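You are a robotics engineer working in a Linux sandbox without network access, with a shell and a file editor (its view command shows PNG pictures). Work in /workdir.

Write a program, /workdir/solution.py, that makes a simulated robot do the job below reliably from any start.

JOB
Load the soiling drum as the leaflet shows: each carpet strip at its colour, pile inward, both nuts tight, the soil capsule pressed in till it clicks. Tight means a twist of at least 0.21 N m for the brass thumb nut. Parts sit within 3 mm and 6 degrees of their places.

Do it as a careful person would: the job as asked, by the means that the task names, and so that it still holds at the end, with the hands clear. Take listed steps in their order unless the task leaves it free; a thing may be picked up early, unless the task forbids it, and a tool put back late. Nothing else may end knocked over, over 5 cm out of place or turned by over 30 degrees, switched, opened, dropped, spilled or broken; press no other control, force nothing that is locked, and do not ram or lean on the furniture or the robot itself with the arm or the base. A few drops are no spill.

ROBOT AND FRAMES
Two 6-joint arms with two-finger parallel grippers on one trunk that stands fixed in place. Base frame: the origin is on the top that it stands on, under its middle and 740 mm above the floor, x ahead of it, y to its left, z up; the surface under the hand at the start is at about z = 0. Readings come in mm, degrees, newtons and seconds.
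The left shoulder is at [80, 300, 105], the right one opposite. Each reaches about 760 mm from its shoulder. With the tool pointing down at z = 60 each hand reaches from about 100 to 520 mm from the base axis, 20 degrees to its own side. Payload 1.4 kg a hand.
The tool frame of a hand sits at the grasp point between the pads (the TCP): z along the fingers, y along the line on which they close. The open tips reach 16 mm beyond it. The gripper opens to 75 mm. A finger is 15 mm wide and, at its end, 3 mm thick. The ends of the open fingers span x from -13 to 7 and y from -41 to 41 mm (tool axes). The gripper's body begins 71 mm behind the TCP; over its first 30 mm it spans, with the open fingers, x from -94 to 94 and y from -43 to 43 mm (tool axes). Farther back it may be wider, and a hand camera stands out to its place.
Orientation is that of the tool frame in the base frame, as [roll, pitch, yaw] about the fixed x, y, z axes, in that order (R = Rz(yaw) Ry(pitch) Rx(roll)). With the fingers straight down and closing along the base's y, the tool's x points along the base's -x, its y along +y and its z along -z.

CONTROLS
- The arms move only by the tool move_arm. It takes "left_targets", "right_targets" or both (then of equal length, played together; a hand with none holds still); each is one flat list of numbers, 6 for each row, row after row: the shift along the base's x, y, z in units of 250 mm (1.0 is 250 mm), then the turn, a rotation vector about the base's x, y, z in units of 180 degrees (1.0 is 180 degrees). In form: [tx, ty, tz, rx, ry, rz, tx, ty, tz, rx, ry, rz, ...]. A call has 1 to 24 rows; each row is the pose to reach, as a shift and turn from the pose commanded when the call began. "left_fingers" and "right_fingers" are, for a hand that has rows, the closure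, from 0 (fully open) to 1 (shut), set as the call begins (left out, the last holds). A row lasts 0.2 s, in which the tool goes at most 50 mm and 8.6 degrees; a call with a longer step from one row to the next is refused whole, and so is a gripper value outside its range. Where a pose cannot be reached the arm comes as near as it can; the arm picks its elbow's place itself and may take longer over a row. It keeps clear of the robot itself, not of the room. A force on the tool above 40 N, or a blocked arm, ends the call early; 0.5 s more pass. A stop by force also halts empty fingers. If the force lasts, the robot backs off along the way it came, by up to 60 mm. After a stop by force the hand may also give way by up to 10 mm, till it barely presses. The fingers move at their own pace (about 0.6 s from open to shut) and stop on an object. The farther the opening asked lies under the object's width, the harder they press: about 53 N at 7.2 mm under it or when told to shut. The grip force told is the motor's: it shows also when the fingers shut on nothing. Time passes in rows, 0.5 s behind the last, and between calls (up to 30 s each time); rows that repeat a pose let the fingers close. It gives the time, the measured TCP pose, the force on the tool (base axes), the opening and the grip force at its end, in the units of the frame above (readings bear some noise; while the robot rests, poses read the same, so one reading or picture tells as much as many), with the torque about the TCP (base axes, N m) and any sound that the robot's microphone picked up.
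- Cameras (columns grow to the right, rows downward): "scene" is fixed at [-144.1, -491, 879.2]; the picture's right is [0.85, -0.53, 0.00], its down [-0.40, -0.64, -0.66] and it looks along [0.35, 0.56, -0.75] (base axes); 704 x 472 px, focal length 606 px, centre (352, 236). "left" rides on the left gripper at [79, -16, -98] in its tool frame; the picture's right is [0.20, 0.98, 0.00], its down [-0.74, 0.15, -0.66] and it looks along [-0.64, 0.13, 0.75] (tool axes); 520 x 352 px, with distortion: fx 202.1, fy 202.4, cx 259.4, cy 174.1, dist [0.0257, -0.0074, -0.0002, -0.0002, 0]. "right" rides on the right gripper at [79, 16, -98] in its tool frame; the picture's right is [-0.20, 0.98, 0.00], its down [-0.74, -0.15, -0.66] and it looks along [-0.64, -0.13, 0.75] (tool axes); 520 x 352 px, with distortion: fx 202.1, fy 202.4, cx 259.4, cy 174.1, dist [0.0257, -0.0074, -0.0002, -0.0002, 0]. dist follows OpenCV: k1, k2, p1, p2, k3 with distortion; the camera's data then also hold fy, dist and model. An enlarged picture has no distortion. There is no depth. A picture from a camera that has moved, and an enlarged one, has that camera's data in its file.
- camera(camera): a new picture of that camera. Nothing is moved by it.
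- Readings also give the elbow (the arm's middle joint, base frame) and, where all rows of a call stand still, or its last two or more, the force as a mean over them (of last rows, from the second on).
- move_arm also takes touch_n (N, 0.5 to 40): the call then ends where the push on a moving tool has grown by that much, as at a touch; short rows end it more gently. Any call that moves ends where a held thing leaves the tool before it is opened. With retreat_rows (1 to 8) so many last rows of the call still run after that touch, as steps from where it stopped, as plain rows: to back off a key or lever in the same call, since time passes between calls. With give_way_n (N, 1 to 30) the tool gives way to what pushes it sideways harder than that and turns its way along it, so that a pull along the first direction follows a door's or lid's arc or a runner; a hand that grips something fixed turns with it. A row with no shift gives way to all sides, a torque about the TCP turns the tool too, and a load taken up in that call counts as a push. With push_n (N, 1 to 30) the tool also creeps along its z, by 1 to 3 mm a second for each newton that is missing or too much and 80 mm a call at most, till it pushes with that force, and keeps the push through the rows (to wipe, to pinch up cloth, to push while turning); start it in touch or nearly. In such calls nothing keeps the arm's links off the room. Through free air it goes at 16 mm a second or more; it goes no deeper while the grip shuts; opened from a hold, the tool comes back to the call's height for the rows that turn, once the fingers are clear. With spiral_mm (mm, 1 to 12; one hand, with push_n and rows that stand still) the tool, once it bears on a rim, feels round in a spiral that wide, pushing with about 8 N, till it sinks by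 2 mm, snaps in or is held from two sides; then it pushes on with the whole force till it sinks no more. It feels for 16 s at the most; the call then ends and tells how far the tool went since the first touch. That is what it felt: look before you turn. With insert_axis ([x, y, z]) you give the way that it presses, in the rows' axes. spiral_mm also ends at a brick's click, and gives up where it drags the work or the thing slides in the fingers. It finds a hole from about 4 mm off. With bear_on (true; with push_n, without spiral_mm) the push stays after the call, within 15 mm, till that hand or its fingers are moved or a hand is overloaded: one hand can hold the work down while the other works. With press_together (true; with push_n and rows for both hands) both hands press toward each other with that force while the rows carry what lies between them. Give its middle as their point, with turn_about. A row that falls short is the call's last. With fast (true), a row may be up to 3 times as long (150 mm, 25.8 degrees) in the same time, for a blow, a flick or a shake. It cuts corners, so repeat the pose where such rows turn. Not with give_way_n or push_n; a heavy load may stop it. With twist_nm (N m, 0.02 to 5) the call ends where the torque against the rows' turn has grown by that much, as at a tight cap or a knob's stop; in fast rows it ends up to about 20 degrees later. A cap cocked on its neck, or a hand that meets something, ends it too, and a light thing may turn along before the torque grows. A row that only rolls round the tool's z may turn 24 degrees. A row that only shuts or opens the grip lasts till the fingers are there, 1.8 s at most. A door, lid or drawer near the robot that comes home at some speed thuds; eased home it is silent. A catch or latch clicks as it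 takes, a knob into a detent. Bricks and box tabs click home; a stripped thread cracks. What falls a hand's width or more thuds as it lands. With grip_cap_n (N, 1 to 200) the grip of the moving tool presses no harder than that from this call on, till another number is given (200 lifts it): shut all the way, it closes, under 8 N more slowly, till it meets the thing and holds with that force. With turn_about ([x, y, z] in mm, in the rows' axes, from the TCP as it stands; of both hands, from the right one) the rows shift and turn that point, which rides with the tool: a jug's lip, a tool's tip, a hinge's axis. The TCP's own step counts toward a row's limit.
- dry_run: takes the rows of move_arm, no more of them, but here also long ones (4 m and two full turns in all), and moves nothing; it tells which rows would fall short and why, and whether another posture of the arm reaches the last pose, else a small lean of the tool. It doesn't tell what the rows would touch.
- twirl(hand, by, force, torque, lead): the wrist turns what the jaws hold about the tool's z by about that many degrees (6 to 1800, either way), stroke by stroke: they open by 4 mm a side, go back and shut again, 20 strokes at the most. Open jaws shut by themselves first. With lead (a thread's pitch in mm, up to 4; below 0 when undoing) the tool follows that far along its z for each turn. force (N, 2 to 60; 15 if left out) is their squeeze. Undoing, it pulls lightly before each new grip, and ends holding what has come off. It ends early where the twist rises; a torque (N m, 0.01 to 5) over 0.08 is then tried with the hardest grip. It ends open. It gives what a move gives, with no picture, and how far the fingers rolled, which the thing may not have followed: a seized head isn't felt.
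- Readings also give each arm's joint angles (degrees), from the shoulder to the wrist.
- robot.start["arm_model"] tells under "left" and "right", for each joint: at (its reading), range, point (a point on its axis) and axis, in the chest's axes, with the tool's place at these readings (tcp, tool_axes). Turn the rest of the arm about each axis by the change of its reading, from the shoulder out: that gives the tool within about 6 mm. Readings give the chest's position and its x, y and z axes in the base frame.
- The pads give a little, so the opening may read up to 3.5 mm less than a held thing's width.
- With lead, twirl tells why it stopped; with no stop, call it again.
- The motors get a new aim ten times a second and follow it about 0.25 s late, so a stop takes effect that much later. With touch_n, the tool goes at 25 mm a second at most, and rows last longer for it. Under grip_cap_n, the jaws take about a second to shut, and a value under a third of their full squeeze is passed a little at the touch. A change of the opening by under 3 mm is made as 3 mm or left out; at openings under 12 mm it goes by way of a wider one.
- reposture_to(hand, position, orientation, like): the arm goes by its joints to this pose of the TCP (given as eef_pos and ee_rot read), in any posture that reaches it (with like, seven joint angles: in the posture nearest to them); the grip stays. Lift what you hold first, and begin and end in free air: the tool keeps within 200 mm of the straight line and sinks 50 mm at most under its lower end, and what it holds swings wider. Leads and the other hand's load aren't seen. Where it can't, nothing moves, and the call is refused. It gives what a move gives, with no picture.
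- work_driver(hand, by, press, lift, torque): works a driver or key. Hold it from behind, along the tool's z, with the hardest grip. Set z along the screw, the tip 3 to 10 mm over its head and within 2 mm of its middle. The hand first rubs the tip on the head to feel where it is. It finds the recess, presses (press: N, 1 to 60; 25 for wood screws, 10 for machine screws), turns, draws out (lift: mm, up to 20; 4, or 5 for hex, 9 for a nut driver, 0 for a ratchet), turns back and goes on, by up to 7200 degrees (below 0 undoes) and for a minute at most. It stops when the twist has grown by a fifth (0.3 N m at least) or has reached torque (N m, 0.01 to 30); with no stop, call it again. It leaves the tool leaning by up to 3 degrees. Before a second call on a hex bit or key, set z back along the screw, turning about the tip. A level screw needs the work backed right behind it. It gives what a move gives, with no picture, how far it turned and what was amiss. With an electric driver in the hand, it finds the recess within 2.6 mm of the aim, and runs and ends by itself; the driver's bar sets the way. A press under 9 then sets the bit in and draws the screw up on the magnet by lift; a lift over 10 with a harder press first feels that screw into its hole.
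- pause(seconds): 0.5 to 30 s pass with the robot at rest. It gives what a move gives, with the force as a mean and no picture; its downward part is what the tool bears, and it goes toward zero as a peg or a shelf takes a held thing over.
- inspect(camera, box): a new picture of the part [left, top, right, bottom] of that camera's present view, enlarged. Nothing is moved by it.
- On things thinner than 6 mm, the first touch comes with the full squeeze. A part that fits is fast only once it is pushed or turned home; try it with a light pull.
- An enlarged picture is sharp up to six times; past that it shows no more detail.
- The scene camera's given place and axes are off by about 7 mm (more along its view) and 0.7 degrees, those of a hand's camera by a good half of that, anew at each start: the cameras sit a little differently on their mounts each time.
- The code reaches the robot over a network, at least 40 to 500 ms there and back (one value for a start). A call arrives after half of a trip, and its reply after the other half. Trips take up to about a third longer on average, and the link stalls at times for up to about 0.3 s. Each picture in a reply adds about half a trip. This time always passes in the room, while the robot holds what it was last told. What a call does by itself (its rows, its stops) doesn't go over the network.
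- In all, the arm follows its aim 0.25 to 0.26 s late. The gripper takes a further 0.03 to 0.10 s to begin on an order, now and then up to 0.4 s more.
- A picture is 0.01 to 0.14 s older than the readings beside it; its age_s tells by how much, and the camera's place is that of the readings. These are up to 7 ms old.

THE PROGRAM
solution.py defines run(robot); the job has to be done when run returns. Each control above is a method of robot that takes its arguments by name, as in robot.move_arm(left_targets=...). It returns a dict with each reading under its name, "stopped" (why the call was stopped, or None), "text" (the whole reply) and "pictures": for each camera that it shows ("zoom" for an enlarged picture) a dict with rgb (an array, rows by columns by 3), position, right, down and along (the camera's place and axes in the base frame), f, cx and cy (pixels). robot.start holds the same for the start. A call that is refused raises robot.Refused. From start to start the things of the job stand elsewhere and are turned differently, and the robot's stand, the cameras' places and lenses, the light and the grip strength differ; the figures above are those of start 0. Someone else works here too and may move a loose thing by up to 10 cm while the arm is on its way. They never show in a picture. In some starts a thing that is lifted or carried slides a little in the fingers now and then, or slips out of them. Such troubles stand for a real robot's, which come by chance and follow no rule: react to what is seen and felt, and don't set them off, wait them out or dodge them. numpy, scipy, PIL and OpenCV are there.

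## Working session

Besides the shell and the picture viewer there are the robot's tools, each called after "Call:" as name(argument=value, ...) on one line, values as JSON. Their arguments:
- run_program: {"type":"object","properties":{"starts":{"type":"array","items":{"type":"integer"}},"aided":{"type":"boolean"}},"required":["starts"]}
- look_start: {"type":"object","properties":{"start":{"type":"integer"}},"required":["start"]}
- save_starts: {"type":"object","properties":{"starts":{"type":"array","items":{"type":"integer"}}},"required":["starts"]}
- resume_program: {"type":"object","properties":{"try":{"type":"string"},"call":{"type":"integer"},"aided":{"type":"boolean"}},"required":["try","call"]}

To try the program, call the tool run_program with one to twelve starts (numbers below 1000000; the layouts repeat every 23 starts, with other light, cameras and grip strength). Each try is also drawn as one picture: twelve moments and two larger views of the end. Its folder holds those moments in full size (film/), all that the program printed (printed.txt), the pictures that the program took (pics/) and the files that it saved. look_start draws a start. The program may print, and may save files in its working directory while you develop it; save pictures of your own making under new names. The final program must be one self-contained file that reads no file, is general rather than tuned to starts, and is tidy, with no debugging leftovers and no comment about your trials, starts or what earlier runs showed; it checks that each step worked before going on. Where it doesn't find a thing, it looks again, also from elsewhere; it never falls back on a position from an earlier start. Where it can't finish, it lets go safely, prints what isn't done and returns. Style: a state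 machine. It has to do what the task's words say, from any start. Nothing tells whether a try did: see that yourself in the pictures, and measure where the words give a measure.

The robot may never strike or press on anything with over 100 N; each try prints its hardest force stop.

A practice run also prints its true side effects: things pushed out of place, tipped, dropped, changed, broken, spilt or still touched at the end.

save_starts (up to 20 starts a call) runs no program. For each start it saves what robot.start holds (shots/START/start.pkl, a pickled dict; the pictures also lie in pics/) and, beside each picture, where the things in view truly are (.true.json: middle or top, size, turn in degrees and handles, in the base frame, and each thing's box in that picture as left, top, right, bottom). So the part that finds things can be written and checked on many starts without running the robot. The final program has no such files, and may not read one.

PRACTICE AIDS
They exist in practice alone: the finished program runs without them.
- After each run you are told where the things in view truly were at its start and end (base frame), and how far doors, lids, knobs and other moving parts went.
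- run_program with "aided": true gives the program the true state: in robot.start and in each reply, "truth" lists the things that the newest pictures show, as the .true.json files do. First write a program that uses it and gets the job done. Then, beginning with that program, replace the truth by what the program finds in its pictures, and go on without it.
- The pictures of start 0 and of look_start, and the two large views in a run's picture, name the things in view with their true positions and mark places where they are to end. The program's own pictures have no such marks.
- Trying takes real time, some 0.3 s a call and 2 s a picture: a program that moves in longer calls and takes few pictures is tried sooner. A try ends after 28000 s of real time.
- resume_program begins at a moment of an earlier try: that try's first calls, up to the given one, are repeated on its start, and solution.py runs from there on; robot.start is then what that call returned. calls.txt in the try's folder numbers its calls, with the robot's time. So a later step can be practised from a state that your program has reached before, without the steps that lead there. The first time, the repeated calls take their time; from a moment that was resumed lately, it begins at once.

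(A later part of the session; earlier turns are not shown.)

```bash
cd /workdir && cat src/56_fasten.py src/60_job.py
```

```text
class Nut(LoosePart):
    widths = (23, 30)
    shape = staticmethod(nut_shape)
    size = 20.0
    opening = 46.0
    SEAT_Z = LID_Z + 8
    SWING, KNURL_PLAY = 110.0, 25.0
    RUNNING_GRIP, SNUG, TIGHT = 15.0, 0.1, 0.3

    def __init__(self, bench, first=None):
        super().__init__(bench, bench.left)
        self.name = "thumb nut %d" % (2 if first else 1)
        self.way = -1 if first else 1
        self.first = first
        self.stud = bench.drum @ at(0, self.way * STUD_R)
        self.foot_z = None

    def spots(self, view):
        """Yellow patches, then pale ones, as the brass may glare."""
        masks = [merged(colour_mask(view, "yellow", saturation), 3) for saturation in (0.4, 0.2)]
        return [spot for mask in masks for spot in middles(blobs(view, mask, NUT_HEIGHT / 2, 300, 1300))]

    def grasps(self):
        middle = apply(self.lying, UP * (KNURL_Z + NUT_HEIGHT) / 2)
        for lean, roll in grid((8, 0, 16, 24, 32, 40), (0, 30, -30, 60, -60, 90, -90)):
            yield self.bench.left, pinch(middle, self.bench.left.azimuth(middle) + roll, lean, 8)

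    def rough_grasps(self):
        middle = apply(self.lying, UP * (KNURL_Z + NUT_HEIGHT) / 2)
        for lean, yaw in grid((0, 12, 24), range(0, 360, 15)):
            for arm in (self.bench.right, self.bench.left):
                yield arm, pinch(middle, yaw, lean, 8)

    def sight_stud(self):
        self.bench.sight_drum(self.arm)
        stud = self.bench.drum @ at(0, self.way * STUD_R)
        view = self.arm.look(apply(stud, grid((-15, 15), (-15, 15), (LID_Z, STUD_TOP + 10))))
        start = search(view, stud_tip_shape, around(stud, 0.5, 4, 4), 0.5)
        fit = Fit([(view, stud_tip_shape)], start, (2, 2, 0.01, 0.01, 0.01, 0.01), (1, 0.6, 0.4), contrast=5)
        dbg('stud', P6(inv(stud) @ fit.T)[:2], round(fit.share, 2))
        self.stud = fit.T if fit.share > 0.5 else stud

    def measure(self):
        """See how the nut sits in the fingers."""
        guess = self.carried
        view = self.arm.look(apply(guess, grid((-22, 22), (-22, 22), (0, 25))))
        start = search(view, nut_shape, self.slid(6, 8), 1.0)
        fit = Fit([(view, nut_shape)], guess, (2, 2, 2, 3, 3, 0.1), (1.5, 1, 0.5), start, 5)
        dbg('held', P6(inv(guess) @ fit.T), round(fit.share, 2), self.arm.width)
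        if fit.share < 0.4:
            raise Trouble("it is not seen in the hand")
        self.held = inv(self.arm.tool) @ fit.T

    def over(self, z):
        """The tool pose that has the nut's foot at the height z on the stud's axis."""
        foot = apply(self.stud, UP * z)
        yaw = self.arm.azimuth(foot) - 30 * self.way
        nut = pose(foot) @ rz(yaw - bearing(-inv(self.held)[:3, 0]))
        return self.arm.eased(nut @ inv(self.held), foot, 1.0)

    def place(self):
        arm = self.arm
        arm.rise(self.carry_z)
        arm.travel(self.over(STUD_TOP + 28))
        self.sight_stud()
        self.measure()
        self.insert(STUD_TOP, 10)
        self.measure()
        dbg('now', P6(inv(self.stud) @ self.carried))
        if self.carried[2, 3] > STUD_TOP - 4 or norm(gap(self.stud, self.carried)[:2]) > 5:
            raise Trouble("it does not go onto its stud")
        arm.lower(self.over(self.SEAT_Z + 5), 3)
        self.let_go(10)

    def grip_pose(self, roll, rise=0.0):
        """The fingers round the knurl, turned by roll from straight ahead, and as upright as the wrist allows."""
        middle = apply(self.stud, UP * (self.SEAT_Z + 15 + rise))
        return self.arm.eased(pinch(middle, self.arm.azimuth(middle), 0, 8), middle, 1.5) @ rz(-roll)

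    def check(self):
        arm = self.arm = self.bench.left
        self.bench.take_over(arm)
        arm.rise()
        arm.travel(self.grip_pose(-30 * self.way, 38))
        arm.grip(self.opening)
        self.bench.sight_drum(arm)
        guess = self.bench.drum @ at(0, self.way * STUD_R, self.SEAT_Z + 4)
        view = arm.look(apply(guess, grid((-25, 25), (-25, 25), (-5, 35))))
        start = search(view, nut_shape, around(guess, 1, 4, 4, 10), 1.0)
        fit = Fit([(view, nut_shape)], guess, (1.5, 1.5, 10, 2, 2, 0.1), (1.5, 1, 0.7), start, 5)
        dbg('nut', P6(inv(guess) @ fit.T) + (0, 0, 106, 0, 0, 0), round(fit.share, 2))
        if fit.share < 0.4 or norm(gap(guess, fit.T)[:2]) > 8:
            return False
        self.stud, self.foot_z = at(*fit.T[:2, 3], self.stud[2, 3]), fit.T[2, 3]
        return True

    def take_hold(self, force):
        """Open, turn back as far as the wrist goes, and shut round the knurl."""
        arm = self.arm
        target = self.grip_pose(self.SWING)
        if arm.tool[2, 3] > target[2, 3] + 15:
            arm.settle(self.grip_pose(-30 * self.way), 2, 2)
        arm.grip(37)
        arm.roll((bearing(-arm.tool[:3, 0]) - bearing(-target[:3, 0]) - 30) % 360 - 330)
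        arm.settle(target, 1.2, 2)
        dbg('hold', gap(target, arm.tool), tilt_of(arm.tool))
        if not self.widths[0] < arm.grip(0, force) < self.widths[1]:
            raise Trouble("the grip missed")

    def run_down(self):
        """Spin the nut with a light grip till it is snug."""
        for stroke in range(12):
            self.take_hold(self.RUNNING_GRIP)
            if stroke < 2:
                self.arm.shift(-UP * 3)
            self.arm.roll(2 * self.SWING, twist_nm=self.SNUG)
            dbg('stroke', P6(inv(self.stud) @ self.arm.tool)[:3], self.bench.reply['left_torque'])
            if self.bench.reply["stopped"]:
                break

    def tighten(self, stops):
        """Twist the nut with a hard grip till it has stood the full twist so many times in a row."""
        arm, count = self.arm, 0
        for _ in range(10):
            self.take_hold(200.0)
            turned = arm.roll(66, 3, twist_nm=self.TIGHT)
            dbg('tighten', self.name, turned, self.bench.reply['left_torque'], (self.bench.reply['stopped'] or '')[:50])
            count = count + 1 if "torque" in (self.bench.reply["stopped"] or "") else 0
            if count >= stops and turned < self.KNURL_PLAY:
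                break
        else:
            raise Trouble("it does not get tight")
        arm.grip(self.opening)
        arm.lift(30)
        if not self.check() or self.foot_z > self.SEAT_Z + 3.5:
            raise Trouble("it is not down on the lid")

    def secure(self):
        """The second nut presses the seal and may slacken the first, so that one is tried again."""
        self.run_down()
        self.tighten(2)
        self.bench.landmarks[self.way] = at(0, self.way * STUD_R, self.SEAT_Z), nut_shape
        if self.first:
            if not self.first.check():
                raise Trouble("the first nut is not on its stud")
            self.first.tighten(1)


class Capsule(LoosePart):
    name = "soil capsule"
    widths = (21, 29)
    stands_alone = False
    carry_z = 215.0
    shape = staticmethod(head_shape)
    size = 22.0
    level = HOLDER_Z
    opening = 46.0
    MOUTH_Z = LID_Z + 34
    HOME_Z = MOUTH_Z + HEAD_HEIGHT
    MOST_FORCE = 28.0

    def __init__(self, bench):
        super().__init__(bench, bench.left)
        self.bore = None
        self.top = None

    def spots(self, view):
        return middles(blobs(view, colour_mask(view, "green", 0.4, 25), HOLDER_Z - HEAD_HEIGHT / 2, 300, 1300))

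    def grasps(self):
        middle = apply(self.lying, -UP * HEAD_HEIGHT / 2)
        for lean, roll in grid((14, 22, 30), (0, 30, -30, 60, -60)):
            yield self.arm, pinch(middle, self.arm.azimuth(middle) + roll, lean, 10)

    def pick(self):
        super().pick()
        self.arm.lift(40)

    def measure(self):
        """See how the capsule sits in the fingers."""
        guess = self.carried
        view = self.arm.look(apply(guess, grid((-25, 25), (-25, 25), (8, -68))))
        start = search(view, capsule_shape, self.slid(6, 12), 1.0)
        fit = Fit([(view, capsule_shape)], guess, (2, 2, 2, 3, 3, 0.1), (1.5, 1, 0.5), start, 5)
        dbg('held', P6(inv(guess) @ fit.T), round(fit.share, 2), self.arm.width)
        if fit.share < 0.4:
            raise Trouble("it is not seen in the hand")
        self.held = inv(self.arm.tool) @ fit.T

    def over(self, z):
        """The tool pose that has the capsule's foot at the height z on the bore's axis."""
        foot = apply(self.bore, UP * z)
        capsule = pose(foot + UP * CAPSULE_LENGTH) @ rz(self.arm.azimuth(foot) - bearing(-inv(self.held)[:3, 0]))
        return self.arm.eased(capsule @ inv(self.held), foot, 1.0)

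    def sight_bore(self):
        self.bench.sight_drum(self.arm)
        lid = self.bench.drum @ at(z=LID_Z)
        view = self.arm.look(apply(lid, grid((-30, 30), (-30, 30), (0, 40))))
        fit = Fit([(view, knob_shape)], lid, (1.5, 1.5, 0.05, 0.1, 0.1, 0.1), (2, 1, 0.5))
        dbg('bore', P6(inv(lid) @ fit.T), fit.share)
        self.bore = (fit.T if fit.share > 0.4 else lid) @ at(z=-LID_Z)

    def place(self):
        arm = self.arm
        self.bore = self.bench.drum
        arm.rise(self.carry_z)
        arm.travel(self.over(self.MOUTH_Z + 18))
        self.sight_bore()
        self.measure()
        if not self.insert(self.MOUTH_Z, 13):
            raise Trouble("it does not enter the bore")
        arm.lower(self.over(self.MOUTH_Z - 21), 3, 6)
        dbg('in', P6(inv(self.bore) @ self.carried), arm.force)
        self.let_go(16)
        arm.lift(30)

    def sight_head(self):
        """See where the capsule's top is. True if it stands in the bore."""
        guess = self.bore @ at(z=self.HOME_Z + 14)
        view = self.arm.look(apply(guess, grid((-25, 25), (-25, 25), (-40, 22))))
        start = search(view, head_shape, around(guess, 1, 3, 3, 18), 1.0)
        fit = Fit([(view, head_shape)], guess, (2, 2, 20, 3, 3, 0.1), (1.5, 1, 0.8), start, 5)
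        dbg('capsule', P6(inv(self.bore) @ fit.T), round(fit.share, 2))
        if fit.share < 0.35 or norm(gap(guess, fit.T)[:2]) > 6:
            return False
        self.top = fit.T[:3, 3]
        return True

    def edge_at(self, point):
        """The tool pose that has the lowest edge of the leaning fingertips at this point."""
        return self.arm.eased(pinch(point, self.arm.azimuth(point), 0, FINGERTIP) @ at(-5.5), point, 2.0)

    def check(self):
        arm = self.arm
        self.bore = self.bench.drum if self.bore is None else self.bore
        arm.rise(200)
        arm.travel(self.edge_at(apply(self.bore, UP * (self.HOME_Z + 42))))
        arm.grip(self.opening)
        self.bench.sight_drum(arm)
        return self.sight_head()

    def secure(self):
        """Press on the middle of the head with the shut fingers till it clicks. Pressed aside, it would jam."""
        arm = self.arm
        arm.grip(0, 20.0)
        for within in (1.5, 0.8):
            arm.settle(self.edge_at(self.top + UP * 4), within, 3)
            self.sight_head()
        arm.glide(self.edge_at(self.top - UP * 4), 4)
        pushed = 0
        while not self.bench.reply.get("heard") and arm.force[2] < self.MOST_FORCE and pushed < 80:
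            pushed += 5
            if not arm.push(-UP * 5):
                break
            dbg(apply(inv(self.bore) @ arm.tool, (5.5, 0, FINGERTIP)), arm.force, tilt_of(arm.tool))
        clicked = self.bench.reply.get("heard")
        arm.push(UP * (pushed + 10))
        if not self.check() or self.top[2] > self.HOME_Z + (3 if clicked else 1.5):
            raise Trouble("it is not pressed home")
# ---------------------------------------------------------------- the state machine

class Job:
    """Each state is a method that does its step and names the next state."""

    TRIES = 7

    def __init__(self, robot):
        self.bench = Bench(robot)
        self.parts = None
        self.failures = 0
        self.state = "wake"

    @property
    def part(self):
        return self.parts[0]

    def note(self, trouble):
        print("%s, %s: %s" % (self.part.name if self.parts else "bench", self.state, trouble))
        self.failures += 1

    def step(self):
        snap(self, self.state)
        dbg('==', self.state, self.part.name if self.parts else '')
        try:
            self.state = getattr(self, self.state)()
        except Trouble as trouble:
            self.note(trouble)
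            self.state = "end" if self.state == "stop" else "recover" if self.failures < self.TRIES else "stop"

    def wake(self):
        bench = self.bench
        for arm in (bench.left, bench.right):
            bench.park(arm)
        for arm in (bench.left, bench.right):
            bench.find_fingers(arm)
        return "survey"

    def survey(self):
        bench = self.bench
        bench.find_drum()
        bench.find_studs(bench.calibrate(bench.left))
        bench.take_over(bench.right)
        bench.calibrate(bench.right)
        strips = [Strip(bench, colour, i) for colour in ("cream", "red") for i in range(3)]
        nut = Nut(bench)
        self.parts = [*strips, Tumbler(bench, bench.left, bench.right), Ring(bench, bench.left),
                      Lid(bench, bench.right), nut, Nut(bench, nut), Capsule(bench)]
        return "find"

    def find(self):
        self.part.find()
        return "draw_out" if self.part.cramped else "pick"

    def draw_out(self):
        self.part.draw_out()
        self.failures += 1
        return "find"

    def pick(self):
        self.part.pick()
        return "place"

    def place(self):
        self.part.place()
        return "check"

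    def check(self):
        if self.part.check():
            return "secure"
        self.note("it is not in its place")
        return "mend" if self.failures < self.TRIES else "stop"

    def mend(self):
        return "check" if self.part.mend() else "find"

    def secure(self):
        self.part.secure()
        self.parts.pop(0)
        self.failures = 0
        return "find" if self.parts else "stop"

    def recover(self):
        """Get clear, and go on from where the part now is."""
        if self.parts is None:
            return "wake"
        part = self.part
        self.bench.call("pause", seconds=0.5)
        if not part.in_hand():
            part.let_go()
        part.arm.lift(30)
        if part.in_hand() and part.stands_alone and (part.cramped or self.failures % 2 == 0):
            part.put_back()
            return "find"
        return "place" if part.in_hand() else "find" if part.picked_at is None else "check"

    def stop(self):
        if self.parts is None:
            print("Not done: the whole job")
        elif self.parts:
            print("Not done:", ", ".join(part.name for part in self.parts))
            if self.part.in_hand():
                self.part.put_back()
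            self.part.let_go()
        for arm in (self.bench.left, self.bench.right):
            self.bench.park(arm)
        return "end"


def run(robot):
    job = Job(robot)
    while job.state != "end":
        job.step()
```

```bash
cd /workdir && for s in 172 173 313; do echo "--- $s"; awk '/== secure soil/{f=1} f' runs/048_start$s/dbg.txt | grep -v "every row\|would fall\|stops so far" | cut -c1-170 | head -60; done
```

```text
--- 172
  [594 1049s] == secure soil capsule
  [598 1057s] capsule [  1.28  -0.27 173.48  -0.73  -1.19   0.  ] 0.93
  [599 1057s] capsule [  1.26  -0.28 173.49  -0.5   -1.18   0.  ] 0.93
  [601 1061s] [  2.2   -1.45 171.92] [ 0.7 -0.4  5.3] 12.03175099318682
  [602 1062s] [  2.41  -1.55 171.02] [ 1.2 -0.2  8. ] 12.730352767934841
  [603 1064s] [  2.43  -1.71 170.66] [ 1.4 -0.7  8.8] 13.726020812163757
  [604 1065s] [  2.85  -1.74 170.72] [-0.2  0.3 12.1] 14.225204291734038
  [605 1066s] [  3.21  -1.85 170.3 ] [ 0.  -0.2 18.2] 14.723724641509921
  [606 1068s] [  3.09  -2.05 169.93] [-0.7  1.3 15.5] 15.619589478722535
  [607 1069s] [  2.27  -1.22 162.97] [-1.   2.2 14.8] 15.02367929606546
  [608 1071s] [  2.32  -1.35 162.84] [-1.7  2.  18.9] 15.52097130298681
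  [609 1072s] [  2.2   -1.03 162.46] [-2.3  1.7 20.7] 16.322248769959838
  [610 1073s] [  2.71  -1.39 161.12] [-2.2  2.6 21.8] 16.721176380173354
  [611 1075s] [  2.79  -1.46 159.19] [-2.7  1.  23.1] 17.119860162247754
  [612 1076s] [  2.26  -0.99 157.83] [-4.   2.  24.9] 17.32118455242209
  [613 1078s] [  1.98  -0.91 157.01] [-3.7  4.  28.3] 17.817229658141535
  [617 1083s] drum left [-0.29  0.17 -0.3  -0.06  0.03 -0.01] 236 0.59
  [618 1083s] capsule [ -0.01  -0.12 164.05   0.12   0.06   0.  ] 1.0
soil capsule, secure: it is not pressed home
  [618 1083s] == recover soil capsule
  [620 1087s] == check soil capsule
  [623 1090s] drum left [ 0.46 -0.26  0.09 -0.01 -0.07 -0.06] 248 0.61
  [624 1090s] capsule [ -0.07  -0.07 164.04  -0.09  -0.11   0.  ] 1.0
  [624 1090s] == secure soil capsule
  [627 1097s] capsule [  0.51   0.46 164.2    0.28   0.6   -0.  ] 0.93
  [628 1097s] capsule [  0.45   0.48 164.24   0.22   0.44   0.  ] 0.93
  [630 1100s] [  0.55   0.1  163.67] [ 1.4 -1.8  8. ] 7.177780854106333
  [631 1102s] [  0.53   0.15 163.61] [-0.7 -1.1  8.8] 8.08277103647316
  [632 1103s] [  0.37  -0.02 163.52] [ 0.2 -0.8 10.2] 8.97725668948493
  [633 1105s] [  0.74  -0.22 162.49] [-0.1 -0.4 13.6] 9.6700971730384
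  [634 1106s] [  1.77  -0.95 162.21] [ 0.9 -0.5 14.9] 10.668082864561812
   [635] heard: snap
  [635 1108s] [  0.97  -0.1  147.54] [ 0.1 -2.  10.4] 8.764312871763241
  [640 1114s] drum left [-0.45  0.04 -0.01 -0.    0.07  0.02] 240 0.59
  [641 1114s] capsule [ -0.03   0.14 148.16   0.03  -0.3    0.  ] 1.0
  [641 1114s] == stop 
real 1770 s cpu 39 s calls 642 robot 1118 s
--- 173
  [592 902s] == secure soil capsule
  [596 909s] capsule [  1.29  -0.76 174.02  -0.07  -0.76  -0.  ] 0.91
  [598 910s] capsule [  0.8   -0.66 173.78  -0.31  -0.72  -0.  ] 0.91
  [600 912s] [  2.11  -2.24 172.89] [ 0.7 -0.7  3.7] 11.955007482230437
  [601 914s] [  2.32  -2.57 171.53] [ 0.5 -0.3  6.9] 12.64864644343694
  [602 915s] [  1.12  -1.72 166.34] [0.2 0.2 4. ] 12.651416147394434
  [603 916s] [  1.92  -2.15 165.76] [-0.2  0.   7.8] 13.245987599155667
  [604 917s] [  1.95  -2.12 165.49] [ 0.6  0.4 10.7] 13.840962315385521
  [605 918s] [  2.    -2.07 164.74] [-1.9  1.2 13.9] 14.541521305439831
  [606 919s] [  2.13  -2.15 164.07] [-1.6 -0.3 16.2] 15.136643053264903
  [607 921s] [  2.03  -2.06 163.46] [-2.1  0.2 17.7] 16.02956771917937
  [608 922s] [  1.87  -2.46 163.07] [-2.8  1.  20.1] 16.524417202513014
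  [609 923s] [  2.23  -2.49 162.48] [-3.7  1.1 22.4] 17.020756220197807
  [610 924s] [  2.49  -2.81 159.87] [-2.5  2.4 22.5] 17.422109817846106
  [611 925s] [  1.59  -2.21 158.34] [-3.2  3.1 24.3] 17.721371932270504
  [612 926s] [  1.57  -2.23 157.71] [-3.7  2.5 28.1] 18.01900615724109
  [616 931s] drum left [ 0.59 -0.07  0.27  0.04 -0.08  0.06] 260 0.65
  [617 931s] capsule [  0.13   0.29 164.11   0.07   0.32   0.  ] 1.0
soil capsule, secure: it is not pressed home
  [617 931s] == recover soil capsule
  [619 934s] == check soil capsule
  [622 936s] drum left [-0.15  0.13  0.38 -0.06  0.04 -0.01] 245 0.62
  [623 936s] capsule [  0.19   0.27 164.14  -0.03   0.39  -0.  ] 1.0
  [623 936s] == secure soil capsule
  [627 943s] capsule [  0.67   0.53 163.82  -0.25   0.03  -0.  ] 0.93
  [629 944s] capsule [  0.65   0.64 163.8    0.     0.07   0.  ] 0.93
  [631 947s] [  0.01   0.27 163.89] [-0.1 -1.5  5.8] 8.82047373028618
  [632 948s] [  0.3    0.17 163.7 ] [0.8 0.1 8.7] 9.614643265167627
  [633 950s] [  1.31  -0.55 163.17] [-0.3 -1.3 10.1] 10.506294057672648
  [634 951s] [  1.35  -0.66 162.85] [ 0.4  0.1 13.3] 11.40349875346997
  [635 952s] [  1.3   -0.72 162.17] [ 0.  -1.  15.3] 11.99834832064041
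   [636] heard: snap
  [636 953s] [  1.02  -0.45 148.53] [-1.7  0.5  8.3] 10.673626735682646
  [641 959s] drum left [-0.11  0.04 -0.19  0.08  0.01  0.  ] 246 0.62
  [642 959s] capsule [ -0.05   0.24 147.95   0.07  -0.58   0.  ] 1.0
  [642 959s] == stop 
real 1592 s cpu 42 s calls 643 robot 962 s
--- 313
  [636 975s] == secure soil capsule
  [639 980s] capsule [  1.08  -0.97 173.53  -0.15  -0.9    0.  ] 0.91
  [641 981s] capsule [  1.33  -0.96 173.41  -0.24  -0.8    0.  ] 0.91
  [643 984s] [  2.89  -2.65 171.99] [ 1.6 -0.4  5.5] 12.36171010071513
  [644 985s] [  3.06  -2.71 171.69] [ 0.8 -0.1  8. ] 13.259175700066518
  [645 986s] [  3.17  -2.62 170.53] [0.  0.8 9.9] 13.558628342466754
  [646 988s] [  2.53  -2.1  164.14] [-0.1  0.5  8.8] 13.560258107802955
  [647 989s] [  2.82  -1.97 163.82] [-0.1  0.2 11.3] 14.158053805464245
  [648 990s] [  2.84  -2.16 163.5 ] [-0.5  0.9 13.6] 14.856124002537038
  [649 991s] [  2.96  -2.19 163.19] [-1.8  0.5 16.2] 15.554164843562578
  [650 992s] [  2.68  -2.3  163.08] [-1.4  0.7 17.4] 16.25174910057008
  [651 994s] [  2.77  -2.58 162.64] [-1.7  1.9 20.6] 16.75026288439745
  [652 995s] [  3.21  -2.76 160.48] [-2.5  1.6 22. ] 17.049121133499703
  [653 996s] [  3.25  -2.67 159.14] [-3.2  1.3 24.8] 17.449894807529063
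  [654 997s] [  2.81  -2.43 157.7 ] [-3.6  3.9 24.9] 17.848414694051286
  [655 998s] [  3.    -2.52 157.17] [-3.7  3.2 28.5] 18.34724000922803
  [659 1003s] drum left [-0.03  0.1   0.22  0.14  0.02  0.12] 197 0.5
  [660 1003s] capsule [  0.68  -0.15 163.94   0.17   0.28   0.  ] 1.0
soil capsule, secure: it is not pressed home
  [660 1003s] == recover soil capsule
  [662 1006s] == check soil capsule
  [665 1009s] drum left [-0.01 -0.54 -0.16 -0.19 -0.04 -0.12] 200 0.51
  [666 1009s] capsule [  0.51  -0.14 164.39   0.41   0.2    0.  ] 1.0
  [666 1009s] == secure soil capsule
  [669 1014s] capsule [  0.72   0.28 164.13  -0.01   0.15   0.  ] 0.93
  [673 1018s] capsule [  0.97  -0.05 164.06   0.19   0.34   0.  ] 0.93
  [675 1020s] [  0.84   0.55 163.89] [ 3.  -1.5  7.3] 6.740731724218286
  [676 1022s] [  0.89   0.37 163.55] [ 0.5 -0.1  8.8] 7.437863687111508
  [677 1023s] [  0.56   0.54 163.21] [ 0.1 -0.8 11.2] 8.03699112511673
  [678 1024s] [ -0.91   1.37 162.34] [-0.1  0.7 13. ] 8.34049241234038
  [679 1025s] [ -1.     1.33 161.91] [-0.9 -0.6 15.2] 9.038856597786179
  [680 1026s] [  0.47   0.45 149.35] [-1.1  1.8  9.4] 8.150190411652076
   [681] heard: snap
  [681 1028s] [  0.37   0.38 146.74] [ 0.1 -0.4 12.4] 8.148226229077098
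   [682] left hand out of reach, approached as far as the arm can: row 4 (row 4: joint 4 at its end (1 is at the shoulder); short by 4.0 mm and 0.0 degrees)
  [686 1033s] drum left [-0.27  0.19 -0.22  0.04  0.09 -0.09] 189 0.48
  [687 1033s] capsule [ -0.22   0.27 148.2   -0.13  -0.71  -0.  ] 1.0
  [687 1033s] == stop 
real 1717 s cpu 47 s calls 688 robot 1036 s
```

```bash
cd /workdir && cat src/52_strip.py && for d in runs/03[5-8]_* runs/048_*; do grep -h "slipped\|missed\|left the tool" $d/printed.txt | sed "s|^|$d: |"; done | cut -c1-150 | head -40
```

```text
# ---------------------------------------------------------------- the parts

def pinch(point, yaw, lean, depth=12.0):
    """The tool pose that pinches this point, heading yaw, the fingers leaning forward."""
    return pose(point) @ rz(yaw) @ ry(-lean) @ FINGERS_DOWN @ at(z=-depth)


class Part:
    """Something to be found, picked up, put in its place and checked."""

    name = ""
    widths = (0, 0)
    stands_alone = False
    cramped = False
    carry_z = SAFE_Z + 15

    def __init__(self, bench, arm):
        self.bench, self.arm = bench, arm
        self.lying = None
        self.held = None
        self.picked_at = None

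    @property
    def carried(self):
        return self.arm.tool @ self.held

    def in_hand(self):
        return self.held is not None and self.widths[0] < self.arm.width < self.widths[1]

    def slid(self, reach, turn):
        """Poses that the part may have after sliding between the pads."""
        pads = self.arm.tool @ at(z=10)
        return around(pads, 1.5, reach, 1.5, reach, pitches=span(turn, 2)) @ inv(pads) @ self.carried

    def take(self, grasp, force=200.0):
        """Come down on the part with this grasp, given in its own frame, and shut the fingers."""
        arm, target = self.arm, self.lying @ grasp
        arm.settle(at(z=16) @ target, 1.5, 2)
        if all(arm.lower(target) > 5 for _ in range(2)):
            raise Trouble("the fingers met something")
        arm.settle(target, 1.2, 2)
        arm.grip(0, force)
        dbg('take', self.name, arm.width, gap(target, arm.tool))
        self.held = inv(grasp)
        if not self.in_hand():
            raise Trouble("the grip missed")
        self.picked_at = arm.tool
        arm.load_width = self.widths[0]

    def insert(self, mouth, depth, hover=4.0):
        """Bring the part's foot from over the height mouth to depth below it. True if it went in."""
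        arm = self.arm
        arm.glide(self.over(mouth + hover + 4))
        for radius in (0.0, 3.0, 4.5):
            arm.settle(self.over(mouth + hover), 0.6, 3)
            dbg('aim', gap(self.over(mouth + hover), arm.tool))
            if radius:
                arm.stir(radius, hover + 2.5)
                dbg('stirred', gap(self.over(mouth), arm.tool), arm.force)
            if arm.lower(self.over(mouth - depth), 3, 6) < depth / 2:
                return True
            dbg('held up', gap(self.over(mouth), arm.tool), arm.force)
        arm.lift(depth + 5)
        return False

    def mend(self):
        """Set the part right if it sits nearly in its place. True if that was tried."""
        return False

    def secure(self):
        """Make the part fast in its place."""

    def let_go(self, spread=8.0):
        self.held = None
        if self.arm.width < self.widths[1]:
            self.arm.grip(self.arm.width + spread)

    def put_back(self):
        """Set the part down where it was taken."""
        arm = self.arm
        arm.rise(self.carry_z)
        arm.travel(arm.raised(self.picked_at, self.carry_z))
        arm.glide(arm.eased(at(z=45) @ self.picked_at))
        arm.lower(self.picked_at)
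        self.let_go()
        self.picked_at = None
        arm.lift(40)


class Strip(Part):
    widths = (7.5, 12.5)
    carry_z = 222.0
    LEAN = 15.0

    def __init__(self, bench, colour, index):
        super().__init__(bench, bench.left)
        self.name = "%s strip %d" % (colour, index + 1)
        self.colour, self.index = colour, index
        azimuth = self.arm.azimuth(bench.drum[:3, 3])
        slots = [bench.drum @ rz(a + 60 * (colour == "red")) @ at(SLOT_R, 0, FLOOR_Z + STRIP_LENGTH) @ rz(180)
                 for a in (0, 120, 240)]
        self.slot = sorted(slots, key=lambda T: -T[:3, 1] @ heading(azimuth))[index]
        way = np.sign(self.slot[:3, 1] @ heading(azimuth))
        self.grasp = pinch((4, 0, -8), 90 * way, self.LEAN)

    def find(self):
        bench, arm = self.bench, self.arm
        bench.take_over(arm)
        if bench.rack is None:
            bench.find_rack()
        places = sorted((bench.rack @ T for T in RACK[self.colour]), key=lambda T: -norm(T[:3, 3] - arm.foot))
        guess = places[self.index]
        azimuth = arm.azimuth(guess[:3, 3])
        for turn in (0, 25, -25):
            yaw = azimuth + wrap(bearing(guess[:3, 0]) - azimuth, 180) + turn
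            arm.travel(arm.eased(pinch(guess[:3, 3] + UP * 62, yaw, 10)))
            if turn == 0:
                arm.grip(32)
            view = arm.look(apply(guess, grid((-20, 20), (-45, 45), (-40, 10))))
            start = search(view, strip_face_shape, around(guess, 1.5, 9, 12, 0, span(4, 4)), 1.5)
            fit = Fit([(view, strip_face_shape)], guess, (5, 5, 0.5, 1, 1.5, 3), (2, 1, 0.6), start)
            dbg('strip', P6(inv(guess) @ fit.T), fit.share, pile_colour(view, fit.T))
            if fit.share > 0.6 and pile_colour(view, fit.T) == self.colour:
                self.lying = upright(fit.T)
                return
        raise Trouble("it is not in the rack")

    def pick(self):
        arm = self.arm
        arm.travel(arm.eased(at(z=40) @ self.lying @ self.grasp))
        self.take(self.grasp)
        arm.lift(40)

    def over(self, z):
        """The tool pose that has the strip's foot at the height z over its slot."""
        strip = self.slot @ at(z=z - FLOOR_Z)
        return self.arm.eased(strip @ inv(self.held), apply(strip, -UP * STRIP_LENGTH), 1.5)

    def measure(self):
        """See how the strip sits in the fingers."""
        arm, guess = self.arm, self.arm.tool @ inv(self.grasp)
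        view = arm.look(apply(self.carried, grid((-10, 20), (-33, 33), (-94, 5)))).tints(0.4)
        fits = []
        for middle, y, z, turn in ((guess @ at(z=1.5), 3, 4.5, 3), (self.carried, 6, 9, 12)):
            start = search(view, strip_edge_shape, around(middle, 1.5, 0, y, z, (0,), span(turn, 1), span(2, 1)), 1.0)
            fits.append(Fit([(view, strip_edge_shape)], guess, (0.5, 2, 3, 4, 1.5, 0.5), (2, 1, 0.5), start, 4))
        as_gripped, slid = fits
        fit = slid if slid.share > as_gripped.share + 0.1 else as_gripped
        dbg('held', P6(inv(guess) @ fit.T), apply(inv(guess) @ fit.T, (0, 0, -86)), round(fit.share, 2), arm.width)
        if fit.share > 0.45:
            self.held = inv(arm.tool) @ fit.T

    def place(self):
        arm = self.arm
        arm.rise(185)
        arm.travel(arm.raised(arm.tool, self.carry_z), self.over(STUD_TOP + 10))
        for _ in range(3):
            arm.glide(self.over(GUIDE_Z + 16))
            self.bench.glance(arm, True)
            self.measure()
            if self.insert(GUIDE_Z, 8):
                break
        else:
            raise Trouble("it does not enter its slot")
        tip_over_foot = apply(inv(self.held), UP * FINGERTIP)[2] + STRIP_LENGTH
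        for z in (45, max(FLOOR_Z + 1.5, COLLAR_Z + 0.5 - tip_over_foot)):
            lag = arm.lower(self.over(z))
            dbg('down', z, lag, arm.force)
            if lag > 12:
                raise Trouble("it sticks in its slot")
        self.let_go()
        arm.lift(45)

    def check(self):
        arm = self.arm
        if norm(gap(arm.tool, self.slot)[:2]) > 40:
            arm.rise()
            arm.travel(arm.eased(at(z=50) @ self.slot @ self.grasp))
            arm.grip(32)
        self.bench.sight_drum(arm)
        view = arm.look(apply(self.slot, grid((-15, 20), (-35, 35), (-10, 10))))
        fit = Fit([(view.tints(), strip_top_shape)], self.slot, (0.7, 0.7, 4, 0.3, 0.3, 0.5), (3, 1.5, 0.8), contrast=4)
        off = inv(self.slot) @ fit.T
        dbg('check', P6(off), fit.share, pile_colour(view, fit.T))
        arm.rise()
        return fit.share > 0.5 and norm(off[:3, 3]) < 4
runs/048_start165: seal ring, place: it slipped out of the hand
runs/048_start18: lid, place: it slipped out of the hand
runs/048_start313: seal ring, place: it slipped out of the hand
```

```bash
cd /workdir && for f in runs/*/dbg.txt; do awk -v f=$f '/== /{st=$0} /left the tool/{print f, st, "|", $1}' $f; done | cut -c1-120 | head -40
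```

```text
runs/035_start119/dbg.txt   [136 248s] == place red strip 1 | [138]
runs/035_start119/dbg.txt   [136 248s] == place red strip 1 | [138]
runs/042_start147/dbg.txt   [215 0s] == place tumbler | [408]
runs/042_start147/dbg.txt   [215 0s] == place tumbler | [408]
runs/042_start147/dbg.txt   [215 0s] == place tumbler | [432]
runs/042_start147/dbg.txt   [215 0s] == place tumbler | [432]
runs/048_start165/dbg.txt   [260 364s] == place seal ring | [261]
runs/048_start165/dbg.txt   [260 364s] == place seal ring | [261]
runs/048_start18/dbg.txt   [326 508s] == place lid | [331]
runs/048_start18/dbg.txt   [326 508s] == place lid | [331]
runs/048_start313/dbg.txt   [269 383s] == place seal ring | [270]
runs/048_start313/dbg.txt   [269 383s] == place seal ring | [270]
```

```bash
cd /workdir && for p in "165 255 290" "313 264 300" "18 320 365"; do set -- $p; echo "--- $1"; awk -v a=$2 -v b=$3 '{s=$1; gsub(/[^0-9]/,"",s); if (s+0>=a && s+0<=b) print}' runs/048_start$1/dbg.txt | grep -v "every row\|would fall\|stops so far" | cut -c1-170 | head -40; done
```

```text
--- 165
  [255 358s] fit seal ring [395.12 538.8    1.03  -0.11  -0.18  -0.  ] [-0.37  0.61  1.04] 83 0.69
  [259 363s] take seal ring 8.3 [-0.48  0.65 -0.28 -0.08  0.22 -0.05]
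  [260 364s] == place seal ring
   [261] stopped: stopped in row 5 (left hand): the held thing left the tool; the commanded pose is now the measured one
   [261] stopped in row 5 (left hand): the held thing left the tool; the commanded pose is now the measured one
  [261 366s] == recover seal ring
  [264 370s] == check seal ring
  [268 376s] drum left [-0.48 -0.52 -0.54  0.04  0.09 -0.11] 302 0.81
  [268 376s] check [ 5.1  12.21 -0.93 -0.65  1.2   0.  ] 0.11666666666666667
  [268 376s] == mend seal ring
  [268 376s] == find seal ring
  [272 382s] fit seal ring [395.09 527.69   0.01   0.27  -0.38   0.  ] [-0.08 -0.21  0.01] 112 0.93
  [274 382s] grasp left False [351.45 467.62  20.01] -36.00275889277483 0.0
  [274 382s] == pick seal ring
  [278 389s] fit seal ring [394.22 527.72   0.72  -0.22   0.02  -0.  ] [-0.87  0.03  0.72] 94 0.78
  [280 390s] fit seal ring [394.4  527.94   0.98  -0.05  -0.19  -0.  ] [0.18 0.21 0.98] 88 0.73
  [285 396s] take seal ring 9.3 [-0.18  0.35 -1.13  0.04  0.18  0.02]
  [286 398s] == place seal ring
  [289 403s] drum left [ 0.53  1.19  0.51  0.15 -0.04  0.03] 217 0.61
  [290 403s] held [ 0.94 -1.64  1.22 -0.05 -0.07 -0.  ] 0.68 9.3
--- 313
  [268 382s] take seal ring 8.3 [-1.54 -0.69 -1.53 -0.14  0.38 -0.16]
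  [269 383s] == place seal ring
   [270] stopped: stopped in row 5 (left hand): the held thing left the tool; the commanded pose is now the measured one
   [270] stopped in row 5 (left hand): the held thing left the tool; the commanded pose is now the measured one
  [270 384s] == recover seal ring
  [273 388s] == check seal ring
  [277 395s] drum left [-1.04  1.22 -0.92  0.31  0.1  -0.05] 278 0.75
  [277 395s] check [ 3.43 12.26 -0.61  0.45 -0.07 -0.  ] 0.1
  [277 395s] == mend seal ring
  [277 395s] == find seal ring
  [281 401s] fit seal ring [358.44 522.89   1.06   0.22  -0.23   0.  ] [-0.98 -0.99  1.06] 110 0.92
  [284 401s] grasp left False [301.62 475.09  21.06] -49.92589401878784 0.0
  [284 401s] == pick seal ring
  [288 409s] fit seal ring [359.12 523.09   1.28  -0.12   0.08  -0.  ] [0.68 0.2  1.28] 90 0.75
  [290 410s] fit seal ring [359.4  523.04   1.05  -0.02   0.    -0.  ] [ 0.28 -0.06  1.05] 84 0.7
  [293 415s] take seal ring 9.7 [-0.17  0.26 -1.21  0.05  0.04 -0.01]
  [294 416s] == place seal ring
  [297 422s] drum left [ 0.43  0.82  0.29 -0.    0.13  0.12] 210 0.59
  [298 422s] held [ 1.2  -2.28  1.13  0.15 -0.22  0.  ] 0.64 9.7
--- 18
  [320 500s] fit lid [ 386.62 -143.45   -0.15   -0.25    0.62    3.47] [ 5.25  0.53 -0.48] 150 0.77 1.0
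  [322 502s] fit lid [ 387.36 -142.81   -0.34   -0.25    0.69    3.32] [ 0.78  0.6  -0.19] 143 0.71 1.0
  [325 507s] take lid 35.2 [ 0.65 -0.46  0.46 -0.08  0.05 -0.22]
  [326 508s] == place lid
  [327 508s] held right [ 0.3  -0.01 -1.18  0.01  0.45  0.6 ] 0.68 35.2
  [327 508s]    at [  70.78 -248.56    4.16   -1.21    2.86    1.5 ]
  [330 514s] drum left [ 0.05  0.22 -0.17  0.04 -0.02 -0.25] 184 0.86
   [331] stopped: stopped in row 4 (right hand): the held thing left the tool; the commanded pose is now the measured one
   [331] stopped in row 4 (right hand): the held thing left the tool; the commanded pose is now the measured one
  [331 516s] == recover lid
  [334 521s] == check lid
  [337 525s] drum left [ 0.24  0.19 -0.08 -0.01 -0.    0.08] 185 0.86
  [337 525s] check [ 0.    0.07 -2.08  1.59  1.09 -0.  ] 0.2571428571428571
  [337 525s] == mend lid
  [337 525s] == find lid
  [342 534s] fit lid [ 380.67 -148.68    1.6    -0.23    0.62    5.17] [-4.97  0.13  1.6 ] 166 0.83 1.0
  [343 534s] grasp right False [ 377.68 -152.78   34.67] 53.92584816441321 25.000000000000004
  [343 534s] == pick lid
  [347 541s] fit lid [ 381.72 -148.98   -0.07   -0.22    0.51    5.17] [ 1.02 -0.39 -1.67] 142 0.79 1.0
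  [349 542s] fit lid [ 382.31 -148.53   -0.2    -0.21    0.76    5.07] [ 0.63  0.39 -0.12] 148 0.73 1.0
  [354 550s] take lid 35.5 [-1.27 -0.65 -1.98 -0.08  0.26 -0.08]
  [355 551s] == place lid
  [356 551s] held right [1.67 1.52 0.97 0.14 0.2  0.46] 0.66 35.5
  [356 551s]    at [  63.91 -252.8     6.7    -0.82    2.72    3.09]
  [359 558s] drum left [-0.09  0.29 -0.03  0.05 -0.02 -0.18] 188 0.87
  [362 563s] held left [-1.9   3.02  0.02  0.05 -0.25 -0.05] 0.66 35.5
  [362 563s]    at [ -1.07   0.93 136.89  -1.27  -0.49   0.5 ]
```

```bash
cd /workdir && grep -v "^ *\[" runs/035_start119/printed.txt | cut -c1-150 | head; awk -v a=125 -v b=175 '{s=$1; gsub(/[^0-9]/,"",s); if (s+0>=a && s+0<=b) print}' runs/035_start119/dbg.txt | grep -v "every row\|would fall\|stops so far" | cut -c1-170 | head -50; cat dev/drop.py
```

```text
red strip 1, place: the left arm was stopped on its way
red strip 1, check: it is not in its place
red strip 1, find: it is not in the rack
red strip 1, check: it is not in its place
red strip 1, find: it is not in the rack
red strip 1, check: it is not in its place
red strip 1, find: it is not in the rack
Not done: red strip 1, red strip 2, red strip 3, tumbler, seal ring, lid, thumb nut 1, thumb nut 2, soil capsule
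real 370 s cpu 10 s calls 182 robot 317 s
  [125 228s] == secure cream strip 3
  [125 228s] == find red strip 1
  [128 233s] strip [-1.48 -0.03 -0.04  0.17  1.39 -0.04] 1.0 red
  [128 233s] == pick red strip 1
  [135 246s] take red strip 1 9.8 [-0.22  0.63 -0.72  0.09 -0.13  0.02]
  [136 248s] == place red strip 1
   [138] stopped: stopped in row 7 (left hand): the held thing left the tool; the commanded pose is now the measured one
   [138] heard: thud
   [138] stopped in row 7 (left hand): the held thing left the tool; the commanded pose is now the measured one
  [138 252s] == recover red strip 1
  [141 257s] == check red strip 1
  [144 261s] drum left [ 0.9   0.31 -0.16  0.   -0.08  0.1 ] 157 0.93 0.22
  [145 261s] check [ 0.97  0.1  -1.01  0.02 -0.    0.22] 0.3888888888888889 None
  [146 264s] == mend red strip 1
  [146 264s] == find red strip 1
  [149 268s] strip [ 0.  0.  0.  0.  0. -0.] 0.0 None
  [151 271s] strip [ 0.  0.  0.  0. -0.  0.] 0.0 None
  [153 274s] strip [ 6.95 -5.35 -0.   -0.04 -0.31 -1.07] 0.10714285714285714 None
  [153 274s] == recover red strip 1
  [155 277s] == check red strip 1
  [158 282s] drum left [ 0.42 -0.14 -0.07 -0.03 -0.04 -0.  ] 154 0.93 0.23
  [159 282s] check [ 0.75 -0.   -3.3   0.01 -0.    0.16] 0.3888888888888889 None
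  [160 284s] == mend red strip 1
  [160 284s] == find red strip 1
  [163 288s] strip [0. 0. 0. 0. 0. 0.] 0.0 None
  [165 291s] strip [ 0.  0.  0. -0. -0. -0.] 0.0 None
  [167 294s] strip [ 7.43 -4.52 -0.   -0.02 -0.34 -1.19] 0.10714285714285714 None
  [167 294s] == recover red strip 1
  [169 297s] == check red strip 1
  [172 302s] drum left [ 0.84  0.27 -0.22  0.03 -0.08 -0.01] 154 0.93 0.25
  [173 302s] check [ 0.71 -0.   -3.08  0.01 -0.    0.12] 0.3333333333333333 None
  [174 304s] == mend red strip 1
  [174 304s] == find red strip 1
def main(job):
    import random
    rnd=random.Random(int(abs(job.bench.reply['left_eef_pos'][2]*100+job.bench.reply['right_eef_pos'][2]*1000)))
    todo={'tumbler','seal ring','lid','thumb nut 2'}
    while job.state!='end':
        if job.state=='place' and job.part.name in todo:
            p=job.part; arm=p.arm; todo.remove(p.name)
            arm.rise(p.carry_z)
            goal=p.over(STUD_TOP+25); q=arm.joints_for(goal,0.0)
            share=rnd.uniform(0,0.5)
            arm.follow(list(np.linspace(arm.q,arm.q+(q-arm.q)*share,12)[1:]))
            print('DROP',p.name,round(share,2),P6(p.carried)[:3])
            arm.grip(min(75,arm.width+25)); arm.grip(0)
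            dbg([ (t['name'],t.get('middle')) for t in _D.get('truth',[]) if p.name[-3:] in t['name'] or 'nut' in t['name']])
            job.state='recover'
        job.step()
```

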